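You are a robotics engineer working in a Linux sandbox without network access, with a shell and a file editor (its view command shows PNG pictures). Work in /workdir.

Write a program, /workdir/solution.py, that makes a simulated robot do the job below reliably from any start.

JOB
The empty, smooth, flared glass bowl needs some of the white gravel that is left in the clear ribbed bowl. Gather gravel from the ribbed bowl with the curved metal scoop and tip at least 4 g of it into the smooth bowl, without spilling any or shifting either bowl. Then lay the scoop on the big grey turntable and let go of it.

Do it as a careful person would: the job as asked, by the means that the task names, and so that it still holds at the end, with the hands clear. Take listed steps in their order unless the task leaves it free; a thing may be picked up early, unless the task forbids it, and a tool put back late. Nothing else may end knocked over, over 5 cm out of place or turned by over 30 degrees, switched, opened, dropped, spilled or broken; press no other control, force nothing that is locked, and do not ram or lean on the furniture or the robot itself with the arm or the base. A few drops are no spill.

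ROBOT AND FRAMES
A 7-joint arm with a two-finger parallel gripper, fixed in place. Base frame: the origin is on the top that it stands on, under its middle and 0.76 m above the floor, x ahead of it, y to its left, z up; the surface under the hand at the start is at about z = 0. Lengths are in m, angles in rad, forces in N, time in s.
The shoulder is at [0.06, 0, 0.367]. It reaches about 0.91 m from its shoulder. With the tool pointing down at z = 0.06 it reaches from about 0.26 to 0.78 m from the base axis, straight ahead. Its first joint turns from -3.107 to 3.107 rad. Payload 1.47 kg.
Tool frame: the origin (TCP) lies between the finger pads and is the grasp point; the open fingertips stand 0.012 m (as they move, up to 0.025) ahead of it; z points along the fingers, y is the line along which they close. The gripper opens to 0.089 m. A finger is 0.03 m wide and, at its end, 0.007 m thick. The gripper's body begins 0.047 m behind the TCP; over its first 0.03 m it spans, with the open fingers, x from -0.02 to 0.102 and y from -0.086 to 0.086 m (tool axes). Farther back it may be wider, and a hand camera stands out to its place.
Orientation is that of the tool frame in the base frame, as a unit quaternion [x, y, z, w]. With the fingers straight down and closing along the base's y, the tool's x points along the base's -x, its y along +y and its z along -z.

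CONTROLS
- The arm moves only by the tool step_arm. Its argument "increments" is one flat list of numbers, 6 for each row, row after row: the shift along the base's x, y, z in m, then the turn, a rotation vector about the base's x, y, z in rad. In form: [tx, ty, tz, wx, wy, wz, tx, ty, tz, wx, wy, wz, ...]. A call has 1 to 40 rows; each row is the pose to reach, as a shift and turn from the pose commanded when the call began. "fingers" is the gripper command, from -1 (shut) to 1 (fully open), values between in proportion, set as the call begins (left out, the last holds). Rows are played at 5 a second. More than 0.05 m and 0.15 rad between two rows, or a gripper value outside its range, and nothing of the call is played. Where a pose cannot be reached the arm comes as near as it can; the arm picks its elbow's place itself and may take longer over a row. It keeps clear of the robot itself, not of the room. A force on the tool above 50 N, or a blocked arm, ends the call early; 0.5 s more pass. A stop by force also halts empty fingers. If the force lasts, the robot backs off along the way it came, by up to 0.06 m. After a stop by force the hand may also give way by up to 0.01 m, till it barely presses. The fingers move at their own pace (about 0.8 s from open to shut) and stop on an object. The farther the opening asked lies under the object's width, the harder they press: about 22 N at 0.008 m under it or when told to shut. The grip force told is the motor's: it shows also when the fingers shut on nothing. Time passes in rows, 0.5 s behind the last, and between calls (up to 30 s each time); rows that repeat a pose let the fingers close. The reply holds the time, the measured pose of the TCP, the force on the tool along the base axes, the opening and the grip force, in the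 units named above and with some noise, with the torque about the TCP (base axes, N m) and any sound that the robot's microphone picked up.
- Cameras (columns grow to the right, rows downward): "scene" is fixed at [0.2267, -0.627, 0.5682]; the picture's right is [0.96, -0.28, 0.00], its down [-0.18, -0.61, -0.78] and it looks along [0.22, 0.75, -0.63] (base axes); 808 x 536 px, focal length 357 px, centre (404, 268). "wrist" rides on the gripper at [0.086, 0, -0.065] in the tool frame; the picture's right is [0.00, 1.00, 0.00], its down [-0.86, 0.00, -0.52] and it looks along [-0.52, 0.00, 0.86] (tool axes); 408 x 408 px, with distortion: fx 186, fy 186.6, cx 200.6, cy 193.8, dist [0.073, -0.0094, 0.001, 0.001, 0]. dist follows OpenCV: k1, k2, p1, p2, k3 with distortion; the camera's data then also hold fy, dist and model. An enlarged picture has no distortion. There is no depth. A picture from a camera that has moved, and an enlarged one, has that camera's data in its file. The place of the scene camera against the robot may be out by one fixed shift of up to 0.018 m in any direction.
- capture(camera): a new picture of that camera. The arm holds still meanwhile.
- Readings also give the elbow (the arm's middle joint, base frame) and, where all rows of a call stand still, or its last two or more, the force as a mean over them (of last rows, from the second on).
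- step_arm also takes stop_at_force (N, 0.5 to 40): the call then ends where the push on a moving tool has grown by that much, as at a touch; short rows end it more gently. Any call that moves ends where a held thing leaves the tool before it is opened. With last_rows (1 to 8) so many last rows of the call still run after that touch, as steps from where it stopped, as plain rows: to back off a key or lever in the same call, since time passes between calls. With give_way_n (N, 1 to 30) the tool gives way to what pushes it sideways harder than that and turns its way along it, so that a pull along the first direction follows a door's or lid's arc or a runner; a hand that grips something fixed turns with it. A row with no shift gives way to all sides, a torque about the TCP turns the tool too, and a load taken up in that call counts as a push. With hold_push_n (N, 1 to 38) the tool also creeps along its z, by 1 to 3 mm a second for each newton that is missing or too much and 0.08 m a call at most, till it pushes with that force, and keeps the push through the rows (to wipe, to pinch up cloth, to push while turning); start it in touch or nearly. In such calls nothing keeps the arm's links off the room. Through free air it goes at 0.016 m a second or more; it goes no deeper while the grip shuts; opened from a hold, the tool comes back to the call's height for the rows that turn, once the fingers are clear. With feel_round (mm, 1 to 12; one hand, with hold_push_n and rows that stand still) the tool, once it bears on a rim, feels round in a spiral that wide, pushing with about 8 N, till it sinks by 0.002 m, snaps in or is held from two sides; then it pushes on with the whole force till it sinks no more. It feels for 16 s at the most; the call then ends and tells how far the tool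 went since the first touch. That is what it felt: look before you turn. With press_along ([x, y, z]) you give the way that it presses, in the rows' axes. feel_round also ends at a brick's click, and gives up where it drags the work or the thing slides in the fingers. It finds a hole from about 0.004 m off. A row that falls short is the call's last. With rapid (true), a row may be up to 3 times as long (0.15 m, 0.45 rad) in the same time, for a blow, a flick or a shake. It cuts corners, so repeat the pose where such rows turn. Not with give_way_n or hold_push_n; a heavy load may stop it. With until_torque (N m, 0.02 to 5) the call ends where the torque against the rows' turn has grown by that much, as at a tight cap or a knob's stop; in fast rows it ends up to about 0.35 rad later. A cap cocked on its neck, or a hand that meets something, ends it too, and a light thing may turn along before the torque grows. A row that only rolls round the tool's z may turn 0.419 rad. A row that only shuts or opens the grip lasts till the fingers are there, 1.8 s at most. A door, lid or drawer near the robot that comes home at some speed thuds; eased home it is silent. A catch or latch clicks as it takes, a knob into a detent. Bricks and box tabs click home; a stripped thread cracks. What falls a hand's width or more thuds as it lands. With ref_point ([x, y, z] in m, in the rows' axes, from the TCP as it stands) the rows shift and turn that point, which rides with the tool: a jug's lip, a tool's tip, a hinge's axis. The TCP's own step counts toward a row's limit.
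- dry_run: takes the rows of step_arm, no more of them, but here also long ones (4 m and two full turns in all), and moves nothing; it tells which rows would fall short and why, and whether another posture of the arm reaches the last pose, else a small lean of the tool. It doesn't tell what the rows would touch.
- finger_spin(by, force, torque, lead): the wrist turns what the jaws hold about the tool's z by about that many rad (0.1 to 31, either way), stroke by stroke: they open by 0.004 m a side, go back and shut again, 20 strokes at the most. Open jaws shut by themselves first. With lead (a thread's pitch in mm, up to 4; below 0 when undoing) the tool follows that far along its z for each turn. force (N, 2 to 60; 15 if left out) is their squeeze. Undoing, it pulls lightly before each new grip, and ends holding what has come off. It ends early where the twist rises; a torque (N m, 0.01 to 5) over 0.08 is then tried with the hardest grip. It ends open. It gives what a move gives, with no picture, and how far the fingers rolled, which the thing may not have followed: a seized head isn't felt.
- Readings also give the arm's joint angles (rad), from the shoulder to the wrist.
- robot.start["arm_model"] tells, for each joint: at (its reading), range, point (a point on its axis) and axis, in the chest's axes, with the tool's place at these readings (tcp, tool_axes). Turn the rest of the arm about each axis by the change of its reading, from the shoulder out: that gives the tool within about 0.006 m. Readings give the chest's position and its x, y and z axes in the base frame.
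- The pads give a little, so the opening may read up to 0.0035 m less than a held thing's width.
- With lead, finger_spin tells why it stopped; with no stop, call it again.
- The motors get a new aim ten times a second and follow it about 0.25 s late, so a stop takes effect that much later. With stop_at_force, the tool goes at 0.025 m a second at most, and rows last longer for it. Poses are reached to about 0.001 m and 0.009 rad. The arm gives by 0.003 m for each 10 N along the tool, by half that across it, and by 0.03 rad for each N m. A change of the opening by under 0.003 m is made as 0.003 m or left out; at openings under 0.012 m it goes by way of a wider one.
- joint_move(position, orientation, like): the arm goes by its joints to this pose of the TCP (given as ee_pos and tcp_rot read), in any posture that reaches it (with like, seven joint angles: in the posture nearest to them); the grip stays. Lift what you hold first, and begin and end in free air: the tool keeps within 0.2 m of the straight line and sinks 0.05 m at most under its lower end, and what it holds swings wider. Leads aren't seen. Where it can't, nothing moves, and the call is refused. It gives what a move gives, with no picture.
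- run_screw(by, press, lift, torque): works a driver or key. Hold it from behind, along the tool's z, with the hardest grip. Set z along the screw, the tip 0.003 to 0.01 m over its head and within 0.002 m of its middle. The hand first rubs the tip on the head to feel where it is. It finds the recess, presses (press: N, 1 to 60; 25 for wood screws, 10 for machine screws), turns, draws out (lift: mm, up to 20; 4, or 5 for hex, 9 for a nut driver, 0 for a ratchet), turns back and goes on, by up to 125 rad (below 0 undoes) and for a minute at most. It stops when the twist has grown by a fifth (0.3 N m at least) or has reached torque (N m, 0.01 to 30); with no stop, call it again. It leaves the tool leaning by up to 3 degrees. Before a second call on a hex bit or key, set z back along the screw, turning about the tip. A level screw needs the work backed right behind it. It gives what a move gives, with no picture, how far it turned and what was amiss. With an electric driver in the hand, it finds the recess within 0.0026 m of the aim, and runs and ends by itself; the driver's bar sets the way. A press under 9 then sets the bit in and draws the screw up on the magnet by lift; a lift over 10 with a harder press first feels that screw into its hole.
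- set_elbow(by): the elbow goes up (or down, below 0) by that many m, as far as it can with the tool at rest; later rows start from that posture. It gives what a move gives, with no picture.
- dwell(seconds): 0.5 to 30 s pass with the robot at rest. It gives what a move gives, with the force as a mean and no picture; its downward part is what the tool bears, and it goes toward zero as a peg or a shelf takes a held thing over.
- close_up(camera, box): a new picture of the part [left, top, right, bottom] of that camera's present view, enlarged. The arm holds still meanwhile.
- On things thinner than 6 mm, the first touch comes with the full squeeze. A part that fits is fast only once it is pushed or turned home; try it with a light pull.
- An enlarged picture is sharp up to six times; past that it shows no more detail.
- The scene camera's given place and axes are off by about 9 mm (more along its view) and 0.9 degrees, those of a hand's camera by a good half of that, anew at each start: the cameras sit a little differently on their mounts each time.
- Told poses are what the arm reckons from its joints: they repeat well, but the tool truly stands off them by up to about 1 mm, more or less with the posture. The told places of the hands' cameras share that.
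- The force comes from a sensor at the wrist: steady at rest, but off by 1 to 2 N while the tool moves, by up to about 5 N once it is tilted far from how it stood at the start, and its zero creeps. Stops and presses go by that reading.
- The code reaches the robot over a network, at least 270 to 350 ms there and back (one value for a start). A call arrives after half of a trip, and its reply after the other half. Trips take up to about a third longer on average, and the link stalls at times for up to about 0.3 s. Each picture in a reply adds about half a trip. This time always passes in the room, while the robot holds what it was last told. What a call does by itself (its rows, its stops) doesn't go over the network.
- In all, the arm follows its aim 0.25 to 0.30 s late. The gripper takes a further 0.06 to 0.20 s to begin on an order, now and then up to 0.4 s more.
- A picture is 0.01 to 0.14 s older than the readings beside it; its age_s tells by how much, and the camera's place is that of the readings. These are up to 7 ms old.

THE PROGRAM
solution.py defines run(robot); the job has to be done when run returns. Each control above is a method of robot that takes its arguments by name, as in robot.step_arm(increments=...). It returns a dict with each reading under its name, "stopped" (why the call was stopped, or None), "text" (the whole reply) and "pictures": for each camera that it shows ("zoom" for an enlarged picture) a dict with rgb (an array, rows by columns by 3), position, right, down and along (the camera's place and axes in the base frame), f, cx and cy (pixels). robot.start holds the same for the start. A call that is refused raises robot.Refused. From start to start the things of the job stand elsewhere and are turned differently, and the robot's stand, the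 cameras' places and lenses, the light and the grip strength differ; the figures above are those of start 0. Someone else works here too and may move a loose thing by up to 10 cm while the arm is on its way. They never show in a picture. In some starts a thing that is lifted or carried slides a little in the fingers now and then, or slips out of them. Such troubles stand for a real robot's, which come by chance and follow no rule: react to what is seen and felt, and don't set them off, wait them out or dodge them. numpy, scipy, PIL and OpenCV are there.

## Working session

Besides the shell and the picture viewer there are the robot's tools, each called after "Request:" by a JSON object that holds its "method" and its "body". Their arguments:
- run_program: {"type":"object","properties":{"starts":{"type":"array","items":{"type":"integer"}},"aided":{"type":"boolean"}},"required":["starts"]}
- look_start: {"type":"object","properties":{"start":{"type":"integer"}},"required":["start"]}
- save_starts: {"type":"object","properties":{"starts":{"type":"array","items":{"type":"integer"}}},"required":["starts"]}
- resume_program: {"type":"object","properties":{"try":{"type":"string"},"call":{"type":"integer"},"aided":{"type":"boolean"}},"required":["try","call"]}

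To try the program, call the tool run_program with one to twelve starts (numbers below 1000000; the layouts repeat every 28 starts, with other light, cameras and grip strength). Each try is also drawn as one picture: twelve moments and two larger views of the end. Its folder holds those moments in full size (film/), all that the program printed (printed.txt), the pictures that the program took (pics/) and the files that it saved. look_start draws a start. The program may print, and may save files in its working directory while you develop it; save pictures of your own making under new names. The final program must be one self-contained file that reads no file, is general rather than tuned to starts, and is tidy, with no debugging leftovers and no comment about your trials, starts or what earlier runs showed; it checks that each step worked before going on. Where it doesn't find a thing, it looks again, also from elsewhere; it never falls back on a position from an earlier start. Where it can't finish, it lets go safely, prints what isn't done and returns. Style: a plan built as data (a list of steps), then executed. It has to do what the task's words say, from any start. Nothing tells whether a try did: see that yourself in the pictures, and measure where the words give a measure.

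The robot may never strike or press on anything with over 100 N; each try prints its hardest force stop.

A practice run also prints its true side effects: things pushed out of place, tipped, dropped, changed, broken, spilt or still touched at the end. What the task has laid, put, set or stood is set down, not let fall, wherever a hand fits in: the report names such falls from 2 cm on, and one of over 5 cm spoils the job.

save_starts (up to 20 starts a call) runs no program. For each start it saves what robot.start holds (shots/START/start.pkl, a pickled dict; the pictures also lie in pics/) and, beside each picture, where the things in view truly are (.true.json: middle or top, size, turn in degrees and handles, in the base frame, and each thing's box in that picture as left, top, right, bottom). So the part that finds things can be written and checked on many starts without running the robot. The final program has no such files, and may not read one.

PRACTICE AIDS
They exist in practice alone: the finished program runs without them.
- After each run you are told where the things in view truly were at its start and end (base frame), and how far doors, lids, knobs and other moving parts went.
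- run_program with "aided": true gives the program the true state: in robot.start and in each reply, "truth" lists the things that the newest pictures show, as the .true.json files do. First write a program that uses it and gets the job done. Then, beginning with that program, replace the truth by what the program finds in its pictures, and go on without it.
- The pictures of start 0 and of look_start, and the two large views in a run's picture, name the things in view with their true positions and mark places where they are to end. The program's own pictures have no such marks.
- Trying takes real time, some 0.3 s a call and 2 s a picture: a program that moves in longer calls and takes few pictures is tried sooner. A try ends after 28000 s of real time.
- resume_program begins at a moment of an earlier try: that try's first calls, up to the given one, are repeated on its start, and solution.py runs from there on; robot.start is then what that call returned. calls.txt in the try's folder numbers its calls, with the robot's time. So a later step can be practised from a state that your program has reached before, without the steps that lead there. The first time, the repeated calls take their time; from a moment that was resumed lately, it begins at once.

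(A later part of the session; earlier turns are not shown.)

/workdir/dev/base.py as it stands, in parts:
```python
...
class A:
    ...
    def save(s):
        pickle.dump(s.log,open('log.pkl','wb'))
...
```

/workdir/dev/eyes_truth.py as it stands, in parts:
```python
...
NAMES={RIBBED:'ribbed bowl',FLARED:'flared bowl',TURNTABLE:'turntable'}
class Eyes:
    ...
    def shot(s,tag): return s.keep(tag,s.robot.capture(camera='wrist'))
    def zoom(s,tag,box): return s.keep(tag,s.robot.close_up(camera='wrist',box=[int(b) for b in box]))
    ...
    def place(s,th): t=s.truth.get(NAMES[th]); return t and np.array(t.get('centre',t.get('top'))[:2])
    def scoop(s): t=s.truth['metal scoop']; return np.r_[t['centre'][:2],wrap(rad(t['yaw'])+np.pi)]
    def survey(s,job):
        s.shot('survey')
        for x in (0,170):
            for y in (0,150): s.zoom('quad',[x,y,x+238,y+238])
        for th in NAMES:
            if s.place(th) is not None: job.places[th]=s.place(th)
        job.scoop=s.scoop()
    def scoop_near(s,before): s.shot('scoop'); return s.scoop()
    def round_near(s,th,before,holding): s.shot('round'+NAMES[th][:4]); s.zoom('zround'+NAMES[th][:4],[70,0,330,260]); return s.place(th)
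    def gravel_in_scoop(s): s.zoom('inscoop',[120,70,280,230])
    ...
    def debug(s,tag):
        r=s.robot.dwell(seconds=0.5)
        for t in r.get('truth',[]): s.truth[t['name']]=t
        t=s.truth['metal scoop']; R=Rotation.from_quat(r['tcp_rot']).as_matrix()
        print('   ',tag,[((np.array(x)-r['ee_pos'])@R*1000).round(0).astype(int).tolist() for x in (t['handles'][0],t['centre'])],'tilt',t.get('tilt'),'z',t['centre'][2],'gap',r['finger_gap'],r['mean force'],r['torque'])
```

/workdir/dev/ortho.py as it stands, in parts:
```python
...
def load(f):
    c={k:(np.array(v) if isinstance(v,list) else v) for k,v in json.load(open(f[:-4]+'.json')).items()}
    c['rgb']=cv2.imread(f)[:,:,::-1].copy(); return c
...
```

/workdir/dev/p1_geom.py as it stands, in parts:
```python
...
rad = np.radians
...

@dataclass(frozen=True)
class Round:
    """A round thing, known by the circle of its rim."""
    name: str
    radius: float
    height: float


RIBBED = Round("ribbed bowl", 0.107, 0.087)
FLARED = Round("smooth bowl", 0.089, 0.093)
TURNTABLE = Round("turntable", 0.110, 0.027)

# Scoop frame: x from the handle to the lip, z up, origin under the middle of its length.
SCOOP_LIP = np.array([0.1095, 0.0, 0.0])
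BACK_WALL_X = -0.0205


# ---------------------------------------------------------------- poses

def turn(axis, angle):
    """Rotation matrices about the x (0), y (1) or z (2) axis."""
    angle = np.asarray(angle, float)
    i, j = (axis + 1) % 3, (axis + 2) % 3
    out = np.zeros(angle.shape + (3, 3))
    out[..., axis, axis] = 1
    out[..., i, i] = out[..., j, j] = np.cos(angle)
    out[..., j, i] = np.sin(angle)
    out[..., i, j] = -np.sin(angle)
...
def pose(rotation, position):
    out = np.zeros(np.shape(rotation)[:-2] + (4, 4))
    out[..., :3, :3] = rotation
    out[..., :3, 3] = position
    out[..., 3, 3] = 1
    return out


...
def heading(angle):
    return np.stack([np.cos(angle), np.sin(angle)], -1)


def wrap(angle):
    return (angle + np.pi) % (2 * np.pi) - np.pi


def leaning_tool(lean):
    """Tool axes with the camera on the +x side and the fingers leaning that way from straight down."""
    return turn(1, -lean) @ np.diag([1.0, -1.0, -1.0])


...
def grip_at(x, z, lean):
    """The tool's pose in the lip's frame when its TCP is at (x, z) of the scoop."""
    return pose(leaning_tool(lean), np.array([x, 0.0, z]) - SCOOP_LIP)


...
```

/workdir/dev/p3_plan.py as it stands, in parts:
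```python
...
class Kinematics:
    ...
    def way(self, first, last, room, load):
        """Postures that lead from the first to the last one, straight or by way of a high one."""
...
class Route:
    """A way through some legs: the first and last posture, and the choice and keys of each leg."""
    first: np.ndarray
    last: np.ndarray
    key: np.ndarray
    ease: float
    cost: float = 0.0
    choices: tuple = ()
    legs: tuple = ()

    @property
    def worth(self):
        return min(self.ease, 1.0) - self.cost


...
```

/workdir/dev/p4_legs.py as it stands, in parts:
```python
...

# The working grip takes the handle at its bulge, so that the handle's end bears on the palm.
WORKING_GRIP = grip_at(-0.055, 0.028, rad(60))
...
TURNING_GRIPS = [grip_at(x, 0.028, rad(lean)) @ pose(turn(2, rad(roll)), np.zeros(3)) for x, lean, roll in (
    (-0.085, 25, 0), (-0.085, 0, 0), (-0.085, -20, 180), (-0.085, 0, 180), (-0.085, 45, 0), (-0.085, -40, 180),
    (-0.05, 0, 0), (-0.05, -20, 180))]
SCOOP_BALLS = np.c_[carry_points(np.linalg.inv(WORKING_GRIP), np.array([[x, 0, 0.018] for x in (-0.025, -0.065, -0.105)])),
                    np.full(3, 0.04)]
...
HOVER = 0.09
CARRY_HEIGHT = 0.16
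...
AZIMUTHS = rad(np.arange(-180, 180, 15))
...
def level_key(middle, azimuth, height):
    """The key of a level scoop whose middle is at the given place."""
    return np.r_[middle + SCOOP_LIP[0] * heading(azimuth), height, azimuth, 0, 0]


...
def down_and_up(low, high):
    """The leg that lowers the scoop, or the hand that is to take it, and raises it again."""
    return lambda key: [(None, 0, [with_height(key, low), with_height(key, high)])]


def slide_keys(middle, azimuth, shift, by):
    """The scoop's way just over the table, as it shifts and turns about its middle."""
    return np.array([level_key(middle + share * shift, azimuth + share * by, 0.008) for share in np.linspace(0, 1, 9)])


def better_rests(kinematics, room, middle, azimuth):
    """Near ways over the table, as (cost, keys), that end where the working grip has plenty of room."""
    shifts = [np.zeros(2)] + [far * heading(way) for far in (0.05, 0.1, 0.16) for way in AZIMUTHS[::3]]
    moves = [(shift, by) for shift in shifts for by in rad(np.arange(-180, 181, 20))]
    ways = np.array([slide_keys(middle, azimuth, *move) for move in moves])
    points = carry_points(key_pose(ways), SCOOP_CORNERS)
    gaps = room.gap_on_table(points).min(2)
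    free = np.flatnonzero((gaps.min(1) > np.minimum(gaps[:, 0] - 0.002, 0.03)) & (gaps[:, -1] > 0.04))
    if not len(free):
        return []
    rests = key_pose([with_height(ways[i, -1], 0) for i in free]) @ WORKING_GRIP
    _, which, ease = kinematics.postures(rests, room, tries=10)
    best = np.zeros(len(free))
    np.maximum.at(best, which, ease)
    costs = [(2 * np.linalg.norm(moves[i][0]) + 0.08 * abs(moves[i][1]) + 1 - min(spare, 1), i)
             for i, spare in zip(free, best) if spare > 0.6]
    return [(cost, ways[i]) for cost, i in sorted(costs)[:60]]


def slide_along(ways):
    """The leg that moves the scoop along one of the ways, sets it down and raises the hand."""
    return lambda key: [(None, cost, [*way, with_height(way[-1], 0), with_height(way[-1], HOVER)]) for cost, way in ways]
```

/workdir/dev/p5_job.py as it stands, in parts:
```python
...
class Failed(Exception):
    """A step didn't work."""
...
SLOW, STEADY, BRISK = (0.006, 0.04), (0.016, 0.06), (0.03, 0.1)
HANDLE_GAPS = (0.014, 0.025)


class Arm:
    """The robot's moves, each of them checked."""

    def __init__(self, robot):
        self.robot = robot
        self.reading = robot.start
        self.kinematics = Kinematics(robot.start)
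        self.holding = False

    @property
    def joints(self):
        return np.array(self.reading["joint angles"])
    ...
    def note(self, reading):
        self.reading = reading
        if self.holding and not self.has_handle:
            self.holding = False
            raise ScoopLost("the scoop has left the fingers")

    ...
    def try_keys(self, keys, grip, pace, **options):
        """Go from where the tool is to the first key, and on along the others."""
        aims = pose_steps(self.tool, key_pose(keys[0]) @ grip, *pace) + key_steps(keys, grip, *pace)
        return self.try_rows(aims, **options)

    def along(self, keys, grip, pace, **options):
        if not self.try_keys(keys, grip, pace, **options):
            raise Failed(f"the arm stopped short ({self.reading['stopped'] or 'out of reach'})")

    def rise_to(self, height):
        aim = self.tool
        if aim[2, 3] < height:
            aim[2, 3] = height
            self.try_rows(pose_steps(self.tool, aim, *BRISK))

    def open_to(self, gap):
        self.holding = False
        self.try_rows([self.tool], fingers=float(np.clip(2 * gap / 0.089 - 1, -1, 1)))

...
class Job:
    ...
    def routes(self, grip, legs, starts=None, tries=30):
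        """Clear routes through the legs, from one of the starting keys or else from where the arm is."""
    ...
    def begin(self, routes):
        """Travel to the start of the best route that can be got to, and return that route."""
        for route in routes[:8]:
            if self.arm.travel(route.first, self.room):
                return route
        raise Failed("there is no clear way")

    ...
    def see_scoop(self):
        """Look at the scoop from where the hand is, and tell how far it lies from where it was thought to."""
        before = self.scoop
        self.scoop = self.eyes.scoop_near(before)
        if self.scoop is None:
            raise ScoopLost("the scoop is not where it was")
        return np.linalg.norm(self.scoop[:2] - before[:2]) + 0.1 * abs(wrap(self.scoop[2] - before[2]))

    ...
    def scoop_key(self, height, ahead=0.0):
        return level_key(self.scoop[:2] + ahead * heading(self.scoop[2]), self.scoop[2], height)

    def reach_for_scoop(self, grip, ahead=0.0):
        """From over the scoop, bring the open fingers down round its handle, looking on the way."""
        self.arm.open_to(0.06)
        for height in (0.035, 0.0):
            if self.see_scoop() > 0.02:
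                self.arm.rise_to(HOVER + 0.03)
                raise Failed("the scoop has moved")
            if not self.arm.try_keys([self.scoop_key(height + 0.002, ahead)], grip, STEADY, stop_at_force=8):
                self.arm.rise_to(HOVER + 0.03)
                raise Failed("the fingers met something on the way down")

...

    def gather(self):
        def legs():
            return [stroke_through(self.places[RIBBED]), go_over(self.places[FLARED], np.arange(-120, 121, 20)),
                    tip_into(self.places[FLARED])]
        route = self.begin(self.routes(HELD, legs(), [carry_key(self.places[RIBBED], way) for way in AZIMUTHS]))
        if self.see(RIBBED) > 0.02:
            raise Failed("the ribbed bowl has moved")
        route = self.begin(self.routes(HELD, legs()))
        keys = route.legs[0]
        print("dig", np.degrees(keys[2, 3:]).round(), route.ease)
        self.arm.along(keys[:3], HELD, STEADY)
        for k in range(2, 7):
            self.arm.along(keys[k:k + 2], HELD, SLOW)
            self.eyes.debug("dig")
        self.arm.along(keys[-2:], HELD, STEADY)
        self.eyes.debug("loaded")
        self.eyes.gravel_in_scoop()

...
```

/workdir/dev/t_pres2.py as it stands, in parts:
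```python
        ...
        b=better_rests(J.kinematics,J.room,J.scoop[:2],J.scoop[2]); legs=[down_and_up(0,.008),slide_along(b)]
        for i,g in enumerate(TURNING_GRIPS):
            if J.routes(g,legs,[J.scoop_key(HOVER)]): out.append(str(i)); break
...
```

```bash
cd /workdir; python - <<'E'
s=open('dev/p4_legs.py').read()
a=s.index("# The working grip takes"); b=s.index("SCOOP_BALLS")
s=s[:a]+'''@dataclass(frozen=True)
class Hold:
    """A way to take the scoop: the tool's pose in the lip's frame, the opening before, and the gaps that it shuts to."""
    grip: np.ndarray
    opening: float = 0.055
    gaps: tuple = (0.014, 0.025)


def turning_hold(x, lean, roll, side=0, **options):
    """A hold at x along the scoop; with a roll of 180 the camera is on the handle's side."""
    axis = np.array([x, 0, HANDLE_HEIGHT]) - SCOOP_LIP
    axes = turn(0, rad(side)) @ leaning_tool(rad(lean)) @ turn(2, rad(roll))
    return Hold(pose(axes, axis - (0.009 if side else 0.003) * axes[:, 2]), **options)


# The working hold takes the handle at its bulge, so that the handle's end bears on the palm.
WORKING_GRIP = grip_at(-0.055, 0.028, rad(60))
WORKING_HOLD = Hold(WORKING_GRIP)
HELD = WORKING_GRIP
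# Holds that only serve to turn the scoop on the table, the best first.
TURNING_HOLDS = (
    [turning_hold(-0.085, lean, roll) for lean, roll in ((25, 0), (0, 0), (-20, 180), (0, 180), (45, 0), (-40, 180))]
    + [turning_hold(-0.05, lean, roll) for lean, roll in ((0, 0), (-20, 180))]
    + [turning_hold(-0.08, 0, roll, side, opening=0.04) for side in (20, -20) for roll in (0, 180)]
    + [turning_hold(0.02, lean, roll, opening=0.089, gaps=(0.06, 0.082))
       for lean, roll in ((0, 0), (0, 180), (25, 0), (-25, 180))])
'''+s[b:]
s=s.replace('''    return np.array([level_key(middle + share * shift, azimuth + share * by, 0.008) for share in np.linspace(0, 1, 9)])''',
'''    return np.array([level_key(middle + np.sqrt(share) * shift, azimuth + share * by, 0.006)
                     for share in np.linspace(0, 1, 9) ** 1.5])''')
s=s.replace("for far in (0.05, 0.1, 0.16) for way in AZIMUTHS[::3]]","for far in (0.04, 0.08, 0.13, 0.19) for way in AZIMUTHS[::2]]")
s=s.replace("np.minimum(gaps[:, 0] - 0.002, 0.03)) & (gaps[:, -1] > 0.04))","np.minimum(gaps[:, 0] - 0.003, 0.018)) & (gaps[:, -1] > 0.035))")
open('dev/p4_legs.py','w').write(s)
s=open('dev/p1_geom.py').read()
s=s.replace("BACK_WALL_X = -0.0205\n","HANDLE_HEIGHT = 0.025\n")
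open('dev/p1_geom.py','w').write(s)
s=open('dev/t_pres2.py').read()
s=s.replace("enumerate(TURNING_GRIPS)","enumerate(h.grip for h in TURNING_HOLDS)").replace("0,.008","0,.006")
open('dev/t_pres2.py','w').write(s)
E
(OMP_NUM_THREADS=1 python dev/t_pres2.py 40 11 12 17 19 > /tmp/a.txt &  OMP_NUM_THREADS=1 python dev/t_pres2.py 40 21 24 26 6 > /tmp/b.txt; wait); cat /tmp/a.txt /tmp/b.txt
```

```text
11 1 0 d 0 0 0 1 1 2 2 0 2 2 0 d 0 2 0 5 0 5 10 1 0 d 0 0 2 d 0 0 d 10 2 2 0 2 d d 0
12 1 0 1 2 0 0 0 0 0 0 1 0 2 2 0 0 5 0 0 2 5 0 5 0 0 0 1 0 0 0 0 2 0 0 0 5 5 5 0 1
17 d d d d d 0 d 0 0 0 0 d 0 d 0 0 d d 0 0 d 0 d 0 0 0 d 0 0 0 d 0 0 d d 0 d d d 0
19 1 d 1 d 8 d d d 0 d d d 0 d d d d d d d d d d d 0 d 1 d d d d d d 0 d d d 0 d d
21 d 0 1 0 0 0 0 1 2 2 0 0 2 0 0 0 d 0 d d 0 0 2 0 2 1 0 d 0 0 7 0 1 0 0 0 d 2 0 0
24 0 0 d d 0 d 0 d d 0 0 d d 0 0 0 d 0 0 0 d 0 d 0 0 0 d 0 d 0 d d d 0 d d d d d d
26 0 d d 0 2 10 0 10 0 d d 2 d 10 d 0 10 1 10 0 10 1 0 10 d d 10 d d 0 d 10 NONE(33 [ 8.3000e-01 -8.0000e-02  1.0804e+02] g0.010) 1 0 10 0 1 d d
6 0 2 1 0 1 1 0 0 0 2 1 1 2 1 1 2 2 1 0 1 2 2 1 1 2 0 1 0 0 1 10 0 2 0 2 0 0 1 1 5
```

```bash
cd /workdir; python - <<'E'
s=open('dev/p5_job.py').read()
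s=s.replace("HANDLE_GAPS = (0.014, 0.025)\n","")
s=s.replace("        self.holding = False\n\n    @property\n    def joints","        self.holding = None\n\n    @property\n    def joints")
s=s.replace('''    @property
    def has_handle(self):
        return HANDLE_GAPS[0] < self.reading["finger_gap"] < HANDLE_GAPS[1]
''','''    def has(self, hold):
        return hold.gaps[0] < self.reading["finger_gap"] < hold.gaps[1]
''')
s=s.replace('''        if self.holding and not self.has_handle:
            self.holding = False''','''        if self.holding and not self.has(self.holding):
            self.holding = None''')
s=s.replace('''    def open_to(self, gap):
        self.holding = False''','''    def open_to(self, gap):
        self.holding = None''')
a=s.index("    def reach_for_scoop"); b=s.index("    def gather")
s=s[:a]+'''    def reach_for_scoop(self, hold, height=0.0, ahead=0.0):
        """From over the scoop, bring the open fingers down round it, looking on the way."""
        self.arm.open_to(0.089)
        for level in (0.04, height):
            if self.see_scoop() > 0.02:
                self.arm.rise_to(HOVER + 0.03)
                raise Failed("the scoop has moved")
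            fingers = finger_command(0.089 if level > height else hold.opening)
            if not self.arm.try_keys([self.scoop_key(level, ahead)], hold.grip, STEADY, stop_at_force=8, fingers=fingers):
                self.arm.rise_to(HOVER + 0.03)
                raise Failed("the fingers met something on the way down")

    def close(self, hold):
        self.arm.open_to(0)
        if not self.arm.has(hold):
            self.arm.open_to(hold.opening)
            self.arm.rise_to(HOVER + 0.03)
            raise Failed("the fingers missed the scoop")
        self.arm.holding = hold

    def taking_routes(self):
        return self.routes(WORKING_GRIP, [down_and_up(0, CARRY_HEIGHT)], [self.scoop_key(HOVER)], tries=100)

    def present_scoop(self):
        """If the working hold has no room where the scoop lies, turn and shift the scoop on the table."""
        if any(route.ease > 0.35 for route in self.taking_routes()):
            return
        legs = [down_and_up(0, 0.006), slide_along(better_rests(self.kinematics, self.room, self.scoop[:2], self.scoop[2]))]
        ways = [(route.worth - 0.06 * i, i, route) for i, hold in enumerate(TURNING_HOLDS)
                for route in self.routes(hold.grip, legs, [self.scoop_key(HOVER)])[:1]]
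        if not ways:
            raise Failed("the scoop can't be reached")
        _, i, route = max(ways)
        print("turning hold", i)
        hold, keys = TURNING_HOLDS[i], self.begin([route]).legs[1]
        self.reach_for_scoop(hold)
        self.close(hold)
        self.eyes.debug("turn grip")
        self.arm.along(keys[1:-1], hold.grip, STEADY)
        self.eyes.debug("turned")
        self.arm.open_to(hold.opening)
        self.arm.along(keys[-1:], hold.grip, BRISK)
        self.scoop = np.r_[keys[-1, :2] - SCOOP_LIP[0] * heading(keys[-1, 3]), keys[-1, 3]]

    def take_scoop(self):
        self.begin(self.taking_routes())
        self.reach_for_scoop(WORKING_HOLD, height=0.003, ahead=-0.004)
        self.arm.open_to(0.032)
        self.eyes.debug("before push")
        self.arm.try_keys([self.scoop_key(0.003, ahead=0.010)], WORKING_GRIP, SLOW, stop_at_force=8)
        self.eyes.debug("after push")
        self.arm.try_keys([self.scoop_key(0.003, ahead=0.005), self.scoop_key(0, ahead=0.005)], WORKING_GRIP, SLOW)
        self.close(WORKING_HOLD)
        self.eyes.debug("closed")
        self.arm.rise_to(CARRY_HEIGHT + 0.04)
        self.eyes.debug("lifted"); self.eyes.shot("inhand")

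'''+s[b:]
s=s.replace("fingers=float(np.clip(2 * gap / 0.089 - 1, -1, 1))","fingers=finger_command(gap)")
s=s.replace("class Arm:",'''def finger_command(gap):
    return float(np.clip(2 * gap / 0.089 - 1, -1, 1))


class Arm:''')
open('dev/p5_job.py','w').write(s)
s=open('dev/eyes_truth.py').read()
s=s.replace("return np.r_[t['centre'][:2],wrap(rad(t['yaw'])+np.pi)]","az=wrap(rad(t['yaw'])+np.pi); return np.r_[np.array(t['handles'][0][:2])+0.0655*heading(az),az]")
a=s.index("        s.shot('survey')"); b=s.index("        for th in NAMES:\n            if s.place")
s=s[:a]+'''        c=s.shot('survey')['pictures']['wrist']
        for tag,p,z in [(NAMES[th][:4],s.place(th),th.height) for th in NAMES]+[('scoop',s.scoop()[:2],.02)]:
            if p is not None: s.zoom_at(c,'s'+tag,np.r_[p,z],.15)
'''+s[b:]
s=s.replace("    def scoop_near(s,before): s.shot('scoop'); return s.scoop()",'''    def zoom_at(s,c,tag,p,r):
        d=p-c['position']; u=np.array([d@c['right'],d@c['down']])/(d@c['along'])*c['f']+[c['cx'],c['cy']]; h=min(200,r*186/(d@c['along']))
        if min(u)>20 and u[0]<388 and u[1]<330: u=np.clip(u,h,408-h); s.zoom(tag,[u[0]-h,u[1]-h,u[0]+h,u[1]+h])
    def scoop_near(s,before): s.shot('scoop'); return s.scoop()''')
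s=s.replace(" s.zoom('zround'+NAMES[th][:4],[70,0,330,260]);","")
open('dev/eyes_truth.py','w').write(s)
E
cat dev/p1_geom.py dev/eyes_truth.py dev/p3_plan.py dev/p4_legs.py dev/p5_job.py > solution.py
```

```text
(no output)
```

Request:
{"method": "run_program", "body": {"starts": [11,17,6,26], "aided": true}}

```text
start 11: the program ran to its end; ended at 164 s after 92 calls; force stops 0; side effects: none; picture: runs/015_start11/film.png
truly, at the start (base frame, m): metal scoop middle [0.318, -0.006, 0.021], turned 134.0 degrees; ribbed bowl middle [0.852, -0.288, 0.044], turned 180.0 degrees; flared bowl middle [0.619, -0.272, 0.047], turned -108.0 degrees; turntable top [0.308, -0.278, 0.027], turned 180.0 degrees; glue gun plug middle [0.04, -0.4, 0.041], turned 180.0 degrees; outlet switch middle [0.039, -0.322, 0.039], turned to 14.0 degrees (shut -14.0, open 14.0); turntable plate middle [0.308, -0.278, 0.022], turned to 0.0 degrees (shut 0.0, open 360.0); round wooden plaque middle [0.1, -0.2, 0.006], turned -160.0 degrees; glue gun cord middle [0.223, -0.553, 0.011]; desk fan vanes middle [-0.105, -0.564, 0.265], turned to 0.0 degrees (shut 0.0, open 180.0); glue gun middle [0.453, -0.513, 0.031], turned -135.0 degrees; sanding block middle [-0.035, -0.195, 0.015], turned -105.0 degrees; glue gun trigger middle [0.451, -0.515, 0.038], turned to -0.0 degrees (shut 0.0, open 18.0); wire stand middle [0.471, -0.495, 0.015], turned to -0.0 degrees (shut 0.0, open 60.0); desk fan speed dial middle [-0.082, -0.548, 0.047], turned to 0.0 degrees (shut 0.0, open 120.0)
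truly, at the end (base frame, m): metal scoop middle [0.308, -0.279, 0.047], turned 32.0 degrees; ribbed bowl middle [0.852, -0.288, 0.044], turned -180.0 degrees; flared bowl middle [0.619, -0.272, 0.047], turned -108.0 degrees; turntable top [0.308, -0.278, 0.027], turned -179.0 degrees; turntable plate middle [0.308, -0.278, 0.022], turned to 0.8 degrees (shut 0.0, open 360.0); loaded glue stick middle [0.434, -0.532, 0.092], slid to 0.03 (shut 0.0, open 0.1); glue gun middle [0.453, -0.513, 0.031], turned -135.0 degrees; glue gun trigger middle [0.451, -0.515, 0.038], turned to -0.0 degrees (shut 0.0, open 18.0); wire stand middle [0.471, -0.495, 0.015], turned to -0.0 degrees (shut 0.0, open 60.0); sheet of paper middle [0.51, -0.489, 0.003], its own corners [[0.631, -0.452, 0.016], [0.528, -0.361, 0.001], [0.385, -0.523, 0.001], [0.488, -0.613, 0.018]], 100% lying open; round wooden plaque middle [0.1, -0.2, 0.006], turned -160.0 degrees; outlet switch middle [0.039, -0.322, 0.039], turned to 14.0 degrees (shut -14.0, open 14.0); glue gun cord middle [0.223, -0.553, 0.011]; glue gun plug middle [0.04, -0.4, 0.041], turned 180.0 degrees
truly, parts that move: outlet switch turns from -14 (shut) to 14 (open) degrees: 14 at the start, 14 to 14 on the way, 14 at the end; turntable plate turns from 0 (shut) to 360 (open) degrees: 0 at the start, 0 to 0.8 on the way, 0.8 at the end; desk fan vanes turns from 0 (shut) to 180 (open) degrees: 0 at the start, 0 to 0 on the way, 0 at the end; glue gun trigger turns from 0 (shut) to 18 (open) degrees: -0 at the start, -0 to -0 on the way, -0 at the end; wire stand turns from 0 (shut) to 60 (open) degrees: -0 at the start, -0 to -0 on the way, -0 at the end; desk fan speed dial turns from 0 (shut) to 120 (open) degrees: 0 at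 the start, 0 to 0 on the way, 0 at the end; black can trigger turns from 0 (shut) to 17 (open) degrees: -0 at the start, -0 to -0 on the way, -0 at the end; gold can trigger turns from 0 (shut) to 17 (open) degrees: -0 at the start, -0 to -0 on the way, -0 at the end
done: find the things 18.6
turning hold 2
    turn grip [[-18, 0, -2], [-82, 1, -21]] tilt 0 z 0.021 gap 0.0221 [0.82, -0.86, 2.61] [-0.06, 0.02, 0.0]
    turned [[-19, 0, -3], [-82, 2, -22]] tilt 1 z 0.021 gap 0.0221 [-0.49, -0.78, 4.78] [0.0, 0.06, 0.01]
done: present the scoop 49.5
    before push [[-8, 0, -2], [21, 0, 56]] tilt 0 z 0.021 gap 0.0319 [1.02, 0.86, -0.13] [-0.07, 0.07, -0.14]
    after push [[-12, 2, -9], [16, -1, 49]] tilt 0 z 0.021 gap 0.0319 [0.82, 1.15, -0.24] [-0.11, 0.07, -0.13]
    closed [[-9, 0, -7], [20, -3, 51]] tilt 5 z 0.02 gap 0.0216 [0.82, 0.81, -0.16] [-0.09, 0.06, -0.17]
    lifted [[-9, 0, -7], [21, -3, 51]] tilt 5 z 0.192 gap 0.0216 [1.02, 0.95, -1.26] [-0.05, 0.07, -0.14]
done: take the scoop 75.4
dig [-60.  42. -50.] 1.0
    dig [[-9, 0, -6], [21, -3, 52]] tilt 61 z 0.122 gap 0.0216 [-0.57, 0.65, 1.26] [-0.06, -0.1, 0.02]
    dig [[-9, 0, -7], [21, -3, 52]] tilt 56 z 0.114 gap 0.0216 [-0.44, 1.51, 1.71] [-0.04, -0.15, 0.08]
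    dig [[-9, 0, -8], [21, -3, 52]] tilt 41 z 0.112 gap 0.0216 [-0.46, 1.24, -0.01] [0.03, -0.03, 0.05]
    dig [[-8, 0, -7], [21, -3, 52]] tilt 18 z 0.114 gap 0.0216 [0.02, 0.71, -0.91] [-0.03, 0.04, -0.08]
    dig [[-9, 0, -6], [21, -3, 52]] tilt 5 z 0.134 gap 0.0216 [0.43, 1.0, -1.07] [-0.03, 0.06, -0.13]
    loaded [[-9, 0, -6], [21, -3, 52]] tilt 7 z 0.172 gap 0.0216 [0.51, 0.99, -1.16] [-0.01, 0.05, -0.13]
done: gather gravel 112.4
pour [[-60.  -4.  -0.]
 [-15.  63. 108.]] 1.0
    poured [[-9, -1, -7], [20, -4, 52]] tilt 129 z 0.19 gap 0.0216 [1.6, 1.22, -1.22] [0.01, 0.03, -0.26]
done: tip 137.1
done: count 142.0
    down [[-9, 0, -7], [21, -4, 52]] tilt 5 z 0.047 gap 0.0216 [1.98, 0.09, 0.68] [-0.07, 0.16, -0.05]
    released [[-133, 2, 67], [-104, -1, 126]] tilt 0 z 0.047 gap 0.0596 [1.64, 0.2, -0.05] [-0.03, 0.14, -0.09]
done: lay 163.5

start 17: the program ran to its end; ended at 175 s after 96 calls; force stops 0; side effects: none; picture: runs/015_start17/film.png
truly, at the start (base frame, m): metal scoop middle [0.281, 0.345, 0.021], turned 67.0 degrees; ribbed bowl middle [0.815, 0.417, 0.044], turned 143.0 degrees; flared bowl middle [0.633, 0.22, 0.047], turned -6.0 degrees; turntable top [0.414, 0.021, 0.027], turned -135.0 degrees; loaded glue stick middle [0.683, -0.069, 0.092], slid to 0.03 (shut 0.0, open 0.1); glue gun cord middle [0.549, -0.233, 0.011]; turntable plate middle [0.414, 0.021, 0.022], turned to 0.0 degrees (shut 0.0, open 360.0); glue gun plug middle [0.311, -0.254, 0.041], turned -135.0 degrees; glue gun middle [0.683, -0.042, 0.031], turned -90.0 degrees; outlet switch middle [0.256, -0.2, 0.039], turned to 14.0 degrees (shut -14.0, open 14.0); glue gun trigger middle [0.683, -0.045, 0.038], turned to -0.0 degrees (shut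 0.0, open 18.0); wire stand middle [0.683, -0.016, 0.015], turned to -0.0 degrees (shut 0.0, open 60.0); round wooden plaque middle [0.212, -0.071, 0.006], turned -115.0 degrees; desk fan vanes middle [0.325, -0.473, 0.265], turned to 0.0 degrees (shut 0.0, open 180.0); sheet of paper middle [0.706, 0.015, 0.003], its own corners [[0.766, 0.127, 0.016], [0.629, 0.118, 0.001], [0.642, -0.097, 0.001], [0.779, -0.089, 0.018]], 100% lying open; desk fan speed dial middle [0.33, -0.445, 0.047], turned to 0.0 degrees (shut 0.0, open 120.0)
truly, at the end (base frame, m): metal scoop middle [0.419, 0.023, 0.047], turned 75.0 degrees; ribbed bowl middle [0.815, 0.417, 0.044], turned 143.0 degrees; flared bowl middle [0.633, 0.22, 0.047], turned -6.0 degrees; turntable top [0.414, 0.021, 0.027], turned -137.0 degrees; turntable plate middle [0.414, 0.021, 0.022], turned to -2.1 degrees (shut 0.0, open 360.0); loaded glue stick middle [0.683, -0.069, 0.092], slid to 0.03 (shut 0.0, open 0.1); glue gun middle [0.683, -0.042, 0.031], turned -90.0 degrees; glue gun trigger middle [0.683, -0.045, 0.038], turned to -0.0 degrees (shut 0.0, open 18.0); wire stand middle [0.683, -0.016, 0.015], turned to -0.0 degrees (shut 0.0, open 60.0); round wooden plaque middle [0.212, -0.071, 0.006], turned -115.0 degrees; sheet of paper middle [0.706, 0.015, 0.003], its own corners [[0.766, 0.127, 0.016], [0.629, 0.118, 0.001], [0.642, -0.097, 0.001], [0.779, -0.089, 0.018]], 100% lying open; outlet switch middle [0.256, -0.2, 0.039], turned to 14.0 degrees (shut -14.0, open 14.0); glue gun plug middle [0.311, -0.254, 0.041], turned -135.0 degrees; glue gun cord middle [0.549, -0.233, 0.011]
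truly, parts that move: loaded glue stick slides from 0 (shut) to 100 (open) mm: 30 at the start, 30 to 30 on the way, 30 at the end; turntable plate turns from 0 (shut) to 360 (open) degrees: 0 at the start, -2.1 to 0 on the way, -2.1 at the end; outlet switch turns from -14 (shut) to 14 (open) degrees: 14 at the start, 14 to 14 on the way, 14 at the end; glue gun trigger turns from 0 (shut) to 18 (open) degrees: -0 at the start, -0 to -0 on the way, -0 at the end; wire stand turns from 0 (shut) to 60 (open) degrees: -0 at the start, -0 to -0 on the way, -0 at the end; desk fan vanes turns from 0 (shut) to 180 (open) degrees: 0 at the start, 0 to 0 on the way, 0 at the end; desk fan speed dial turns from 0 (shut) to 120 (open) degrees: 0 at the start, 0 to 0 on the way, 0 at the end; gold can trigger turns from 0 (shut) to 17 (open) degrees: -0 at the start, -0 to -0 on the way, -0 at the end
done: find the things 20.3
turning hold 1
    turn grip [[20, 1, 3], [85, -1, 7]] tilt 0 z 0.021 gap 0.022 [-0.52, 0.13, 0.38] [-0.03, -0.03, 0.0]
    turned [[19, 0, 3], [85, -2, 7]] tilt 1 z 0.021 gap 0.022 [-0.18, 0.03, -0.85] [-0.06, -0.04, 0.01]
done: present the scoop 51.6
    before push [[-8, 0, -3], [21, -2, 56]] tilt 0 z 0.021 gap 0.032 [-0.33, 0.03, 0.0] [0.01, -0.01, 0.04]
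    after push [[-12, 1, -9], [17, -1, 49]] tilt 0 z 0.021 gap 0.032 [-0.29, 0.2, 0.61] [0.06, 0.01, 0.02]
    closed [[-8, 1, -6], [21, -1, 53]] tilt 0 z 0.021 gap 0.0216 [0.0, -0.09, 0.23] [0.0, 0.01, 0.0]
    lifted [[-8, 1, -6], [21, -1, 52]] tilt 0 z 0.191 gap 0.0216 [0.14, 0.14, -0.58] [0.11, 0.04, -0.03]
done: take the scoop 80.1
dig [-15.  42. -50.] 0.9972747785816296
    dig [[-8, -1, -6], [21, -3, 53]] tilt 69 z 0.121 gap 0.0216 [-1.36, 0.34, 1.88] [0.08, -0.25, 0.05]
    dig [[-9, -1, -6], [21, -3, 52]] tilt 64 z 0.114 gap 0.0216 [-2.37, 1.14, 2.69] [0.17, -0.24, 0.14]
    dig [[-9, -1, -6], [21, -3, 52]] tilt 49 z 0.11 gap 0.0216 [-2.14, 1.03, 0.24] [0.1, -0.02, 0.12]
    dig [[-9, -1, -7], [21, -3, 52]] tilt 26 z 0.114 gap 0.0216 [-0.5, 0.18, -1.08] [0.0, 0.05, 0.01]
    dig [[-9, 0, -6], [20, -1, 53]] tilt 5 z 0.134 gap 0.0216 [-0.22, -0.09, -0.83] [0.04, 0.11, 0.03]
    loaded [[-10, 0, -5], [17, -1, 54]] tilt 8 z 0.169 gap 0.0212 [-0.61, -0.06, -1.21] [0.03, 0.05, 0.04]
done: gather gravel 117.2
pour [[-35.  -4.   0.]
 [-80. 102. -72.]] 1.0
    poured [[-11, 0, -5], [16, -2, 54]] tilt 131 z 0.226 gap 0.0212 [-0.87, -0.33, -0.93] [-0.04, 0.04, -0.02]
done: tip 142.8
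done: count 153.0
    down [[-13, 1, -9], [17, -1, 50]] tilt 10 z 0.048 gap 0.02 [-0.25, 0.05, 0.63] [0.05, -0.03, 0.04]
    released [[-135, -4, 61], [-107, -4, 121]] tilt 0 z 0.047 gap 0.0604 [0.01, 0.46, 0.71] [0.06, -0.02, 0.0]
done: lay 174.5

start 6: the program ran to its end; ended at 163 s after 97 calls; force stops 0; side effects: none; picture: runs/015_start6/film.png
truly, at the start (base frame, m): metal scoop middle [0.503, -0.462, 0.021], turned -108.0 degrees; ribbed bowl middle [0.347, 0.037, 0.044], turned -167.0 degrees; flared bowl middle [0.569, -0.155, 0.047], turned 15.0 degrees; turntable top [0.757, -0.363, 0.027], turned -45.0 degrees
truly, at the end (base frame, m): metal scoop middle [0.759, -0.362, 0.048], turned -168.0 degrees; ribbed bowl middle [0.347, 0.038, 0.044], turned -167.0 degrees; flared bowl middle [0.569, -0.155, 0.047], turned 15.0 degrees; turntable top [0.757, -0.363, 0.027], turned -43.0 degrees; turntable plate middle [0.757, -0.363, 0.022], turned to 2.0 degrees (shut 0.0, open 360.0); loaded glue stick middle [0.847, -0.095, 0.092], slid to 0.03 (shut 0.0, open 0.1); glue gun middle [0.82, -0.095, 0.031], turned 0.0 degrees; round wooden plaque middle [0.849, -0.566, 0.006], turned -25.0 degrees; glue gun trigger middle [0.823, -0.095, 0.038], turned to -0.0 degrees (shut 0.0, open 18.0); wire stand middle [0.794, -0.095, 0.015], turned to -0.0 degrees (shut 0.0, open 60.0); outlet switch middle [0.977, -0.522, 0.039], turned to 14.0 degrees (shut -14.0, open 14.0); sheet of paper middle [0.763, -0.072, 0.003], its own corners [[0.651, -0.012, 0.016], [0.659, -0.149, 0.001], [0.875, -0.136, 0.001], [0.866, 0.001, 0.018]], 100% lying open; glue gun plug middle [1.032, -0.467, 0.041], turned -45.0 degrees; glue gun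 cord middle [1.011, -0.229, 0.011]
truly, parts that move: gold can trigger turns from 0 (shut) to 17 (open) degrees: -0 at the start, -0 to -0 on the way, -0 at the end; black can trigger turns from 0 (shut) to 17 (open) degrees: -0 at the start, -0 to -0 on the way, -0 at the end; paint remover bottle trigger turns from 0 (shut) to 20 (open) degrees: -0 at the start, -0 to -0 on the way, -0 at the end; loaded glue stick slides from 0 (shut) to 100 (open) mm: 30 at the start, 30 to 30 on the way, 30 at the end; glue gun trigger turns from 0 (shut) to 18 (open) degrees: -0 at the start, -0 to -0 on the way, -0 at the end; wire stand turns from 0 (shut) to 60 (open) degrees: -0 at the start, -0 to -0 on the way, -0 at the end; turntable plate turns from 0 (shut) to 360 (open) degrees: 0 at the start, -0.3 to 2 on the way, 2 at the end; outlet switch turns from -14 (shut) to 14 (open) degrees: 14 at the start, 14 to 14 on the way, 14 at the end
done: find the things 16.4
turning hold 1
present the scoop the scoop has moved
turning hold 0
    turn grip [[17, 1, 13], [75, -1, 44]] tilt 21 z 0.021 gap 0.0221 [-1.02, 0.72, 2.53] [0.06, -0.01, 0.03]
    turned [[17, 0, 12], [75, -2, 44]] tilt 21 z 0.021 gap 0.0221 [-1.28, 1.39, 4.23] [-0.03, 0.04, 0.0]
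done: present the scoop 54.4
    before push [[-9, 0, -2], [21, -4, 56]] tilt 21 z 0.021 gap 0.032 [-1.37, -0.69, -0.48] [0.13, -0.18, -0.02]
    after push [[-12, -3, -10], [17, -4, 49]] tilt 21 z 0.021 gap 0.032 [-1.41, -0.81, -0.31] [0.1, -0.16, 0.0]
    closed [[-8, 0, -6], [24, 0, 53]] tilt 26 z 0.022 gap 0.0221 [-1.32, -0.88, -0.36] [0.1, -0.12, 0.0]
    lifted [[-8, 1, -6], [23, 0, 52]] tilt 26 z 0.194 gap 0.0221 [-1.3, -0.7, -1.5] [0.07, -0.11, -0.01]
done: take the scoop 74.8
dig [120.  68.   0.] 1.0
    dig [[-7, 0, -5], [22, 0, 53]] tilt 69 z 0.144 gap 0.0221 [-0.21, -1.17, 4.97] [0.04, 0.06, 0.01]
    dig [[-7, 0, -6], [22, 0, 53]] tilt 63 z 0.132 gap 0.0221 [1.12, -2.73, 5.54] [-0.06, -0.1, 0.0]
    dig [[-8, 0, -6], [22, 1, 52]] tilt 42 z 0.114 gap 0.0221 [0.88, -2.32, 0.78] [-0.15, -0.15, -0.04]
    dig [[-7, 0, -5], [22, 0, 53]] tilt 28 z 0.103 gap 0.0221 [-1.37, -0.2, -1.38] [-0.07, -0.18, -0.15]
    dig [[-8, 0, -5], [21, 0, 53]] tilt 26 z 0.135 gap 0.0221 [-1.99, -0.16, -1.47] [-0.01, -0.2, -0.27]
    loaded [[-7, 0, -5], [22, 1, 53]] tilt 26 z 0.174 gap 0.0221 [-2.09, -0.31, -1.55] [-0.01, -0.19, -0.3]
done: gather gravel 109.7
pour [[  40.   -4.    0.]
 [  -5.   63. -108.]] 1.0
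    poured [[-8, 1, -6], [23, 0, 53]] tilt 145 z 0.192 gap 0.0221 [-2.74, -1.16, -1.18] [0.02, -0.05, -0.3]
done: tip 135.0
done: count 139.8
    down [[-7, 0, -6], [23, -1, 53]] tilt 26 z 0.048 gap 0.0221 [-0.97, -1.42, 0.83] [0.11, -0.26, 0.11]
    released [[-132, 0, 67], [-103, 1, 125]] tilt 21 z 0.048 gap 0.0602 [-1.16, -0.93, -0.47] [0.13, -0.18, 0.11]
done: lay 162.2

start 26: the program ran to its end; ended at 170 s after 100 calls; force stops 0; side effects: none; picture: runs/015_start26/film.png
truly, at the start (base frame, m): metal scoop middle [0.728, -0.078, 0.021], turned -95.0 degrees; ribbed bowl middle [0.287, 0.244, 0.044], turned -172.0 degrees; flared bowl middle [0.56, 0.189, 0.047], turned -75.0 degrees; turntable top [0.842, 0.228, 0.027], turned 0.0 degrees
truly, at the end (base frame, m): metal scoop middle [0.842, 0.231, 0.048], turned -137.0 degrees; ribbed bowl middle [0.287, 0.244, 0.044], turned -172.0 degrees; flared bowl middle [0.56, 0.189, 0.047], turned -75.0 degrees; turntable top [0.842, 0.228, 0.027], turned -1.0 degrees; turntable plate middle [0.842, 0.228, 0.022], turned to -1.5 degrees (shut 0.0, open 360.0); loaded glue stick middle [0.716, 0.482, 0.092], slid to 0.03 (shut 0.0, open 0.1); glue gun middle [0.697, 0.463, 0.031], turned 45.0 degrees; glue gun trigger middle [0.699, 0.465, 0.038], turned to -0.0 degrees (shut 0.0, open 18.0); round wooden plaque middle [1.05, 0.15, 0.006], turned 20.0 degrees; wire stand middle [0.679, 0.444, 0.015], turned to -0.0 degrees (shut 0.0, open 60.0); sheet of paper middle [0.64, 0.439, 0.003], its own corners [[0.518, 0.402, 0.016], [0.622, 0.311, 0.001], [0.765, 0.473, 0.001], [0.662, 0.563, 0.018]], 100% lying open; outlet switch middle [1.11, 0.272, 0.039], turned to 14.0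 degrees (shut -14.0, open 14.0); glue gun plug middle [1.11, 0.35, 0.041], turned 0.0 degrees; glue gun cord middle [0.927, 0.503, 0.011]
truly, parts that move: black can trigger turns from 0 (shut) to 17 (open) degrees: -0 at the start, -0 to -0 on the way, -0 at the end; gold can trigger turns from 0 (shut) to 17 (open) degrees: -0 at the start, -0 to -0 on the way, -0 at the end; loaded glue stick slides from 0 (shut) to 100 (open) mm: 30 at the start, 30 to 30 on the way, 30 at the end; glue gun trigger turns from 0 (shut) to 18 (open) degrees: -0 at the start, -0 to -0 on the way, -0 at the end; wire stand turns from 0 (shut) to 60 (open) degrees: -0 at the start, -0 to -0 on the way, -0 at the end; turntable plate turns from 0 (shut) to 360 (open) degrees: 0 at the start, -1.5 to 0 on the way, -1.5 at the end; outlet switch turns from -14 (shut) to 14 (open) degrees: 14 at the start, 14 to 14 on the way, 14 at the end
done: find the things 18.9
turning hold 1
present the scoop the scoop has moved
turning hold 10
    turn grip [[14, 0, 9], [80, -1, 12]] tilt 26 z 0.022 gap 0.0213 [-0.01, -0.16, 0.0] [-0.02, 0.01, 0.03]
    turned [[14, 0, 9], [80, 0, 13]] tilt 26 z 0.022 gap 0.0213 [0.41, 0.05, 0.13] [0.01, -0.08, -0.05]
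done: present the scoop 56.4
    before push [[-8, 0, -2], [21, -2, 57]] tilt 21 z 0.021 gap 0.0317 [0.03, -0.49, 0.3] [0.01, 0.05, 0.01]
    after push [[-13, -3, -10], [16, -3, 49]] tilt 21 z 0.021 gap 0.0317 [-0.1, -0.47, 0.28] [0.01, 0.03, 0.01]
    closed [[-8, -1, -6], [24, -1, 52]] tilt 24 z 0.022 gap 0.0221 [0.12, -0.38, 0.23] [0.0, 0.11, 0.05]
    lifted [[-7, 0, -5], [24, -1, 52]] tilt 24 z 0.194 gap 0.0221 [0.1, -0.39, -0.88] [-0.02, 0.11, 0.05]
done: take the scoop 80.1
dig [150.  68.   0.] 1.0
    dig [[-6, -1, -5], [24, -1, 53]] tilt 69 z 0.144 gap 0.0221 [0.63, -0.98, 5.39] [-0.02, 0.12, 0.01]
    dig [[-7, 0, -5], [23, -1, 52]] tilt 62 z 0.133 gap 0.0221 [3.46, -1.73, 4.56] [-0.11, -0.16, -0.01]
    dig [[-7, -1, -5], [24, -1, 53]] tilt 41 z 0.114 gap 0.0221 [2.34, -1.16, 0.72] [-0.1, -0.19, -0.01]
    dig [[-7, 1, -6], [24, -1, 53]] tilt 27 z 0.105 gap 0.0221 [0.14, -0.15, -1.11] [-0.08, -0.12, 0.01]
    dig [[-7, 0, -5], [24, -1, 53]] tilt 25 z 0.138 gap 0.0221 [-0.09, -0.12, -1.28] [-0.08, -0.12, 0.01]
    loaded [[-7, 0, -5], [24, -1, 53]] tilt 25 z 0.175 gap 0.0221 [-0.06, -0.08, -1.13] [-0.09, -0.12, 0.02]
done: gather gravel 116.2
pour [[110.  -4.  -0.]
 [155. 125.   0.]] 1.0
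    poured [[-6, 0, -6], [24, 0, 53]] tilt 120 z 0.235 gap 0.0221 [0.15, 0.11, -0.8] [0.06, 0.12, -0.04]
done: tip 141.6
done: count 146.7
    down [[-7, -1, -5], [23, -1, 53]] tilt 25 z 0.048 gap 0.0221 [0.01, -0.48, 0.34] [0.0, 0.06, 0.04]
    released [[-131, -2, 67], [-101, -2, 125]] tilt 21 z 0.048 gap 0.0601 [0.16, -0.42, 0.3] [0.01, 0.05, 0.05]
done: lay 169.5
```

```bash
cd /workdir; cat > dev/data.py <<'E'
import pickle,glob,os,numpy as np
from PIL import Image,ImageDraw
def recs(pat,tag=''):
    for f in sorted(glob.glob(f'runs/{pat}/*_{tag}*.pkl')):
        d=pickle.load(open(f,'rb')); d['file']=f; d['pic']=d['pictures'].get('zoom') or d['pictures'].get('wrist'); yield d
def sheet(ims,out,cols,w):
    M=Image.new('RGB',(cols*w,w*((len(ims)+cols-1)//cols)))
    for k,(a,t) in enumerate(ims):
        i=Image.fromarray(np.ascontiguousarray(a)).convert('RGB'); i=i.resize((w,int(w*i.height/i.width)),Image.LANCZOS); ImageDraw.Draw(i).text((3,3),t,fill='red'); M.paste(i,(k%cols*w,k//cols*w))
    M.save(out)
E
python - <<'E'
import sys; sys.path.insert(0,'dev'); from data import *
ims=[]
for s in (11,17,6,26):
    for tag in ('inhand','inscoop','roundflar','inbowl'):
        ims+=[(d['pic']['rgb'],d['file'][8:]) for d in recs(f'015_start{s}',tag)]
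sheet(ims,'/tmp/m.png',5,330)
d=next(recs('015_start11','inhand')); print({k:v for k,v in d['pic'].items() if k!='rgb'}); print(d['known']['metal scoop'])
E
```

```text
{'position': array([0.3129, 0.0546, 0.3072]), 'right': array([-0.9962, -0.087 , -0.0025]), 'down': array([-0.0751,  0.874 , -0.4801]), 'along': array([ 0.0439, -0.4782, -0.8772]), 'f': 186.0, 'cx': 200.6, 'cy': 193.8, 'fy': 186.6, 'dist': array([ 0.073 , -0.0094,  0.001 ,  0.001 ,  0.    ]), 'model': 'radial', 'age_s': 0.097}
{'name': 'metal scoop', 'centre': [0.322, -0.012, 0.192], 'size': [0.219, 0.075, 0.041], 'yaw': 97.0, 'tilt': 5, 'foot_top_z': [0.168, 0.216], 'handles': [[0.313, 0.053, 0.196]]}
```

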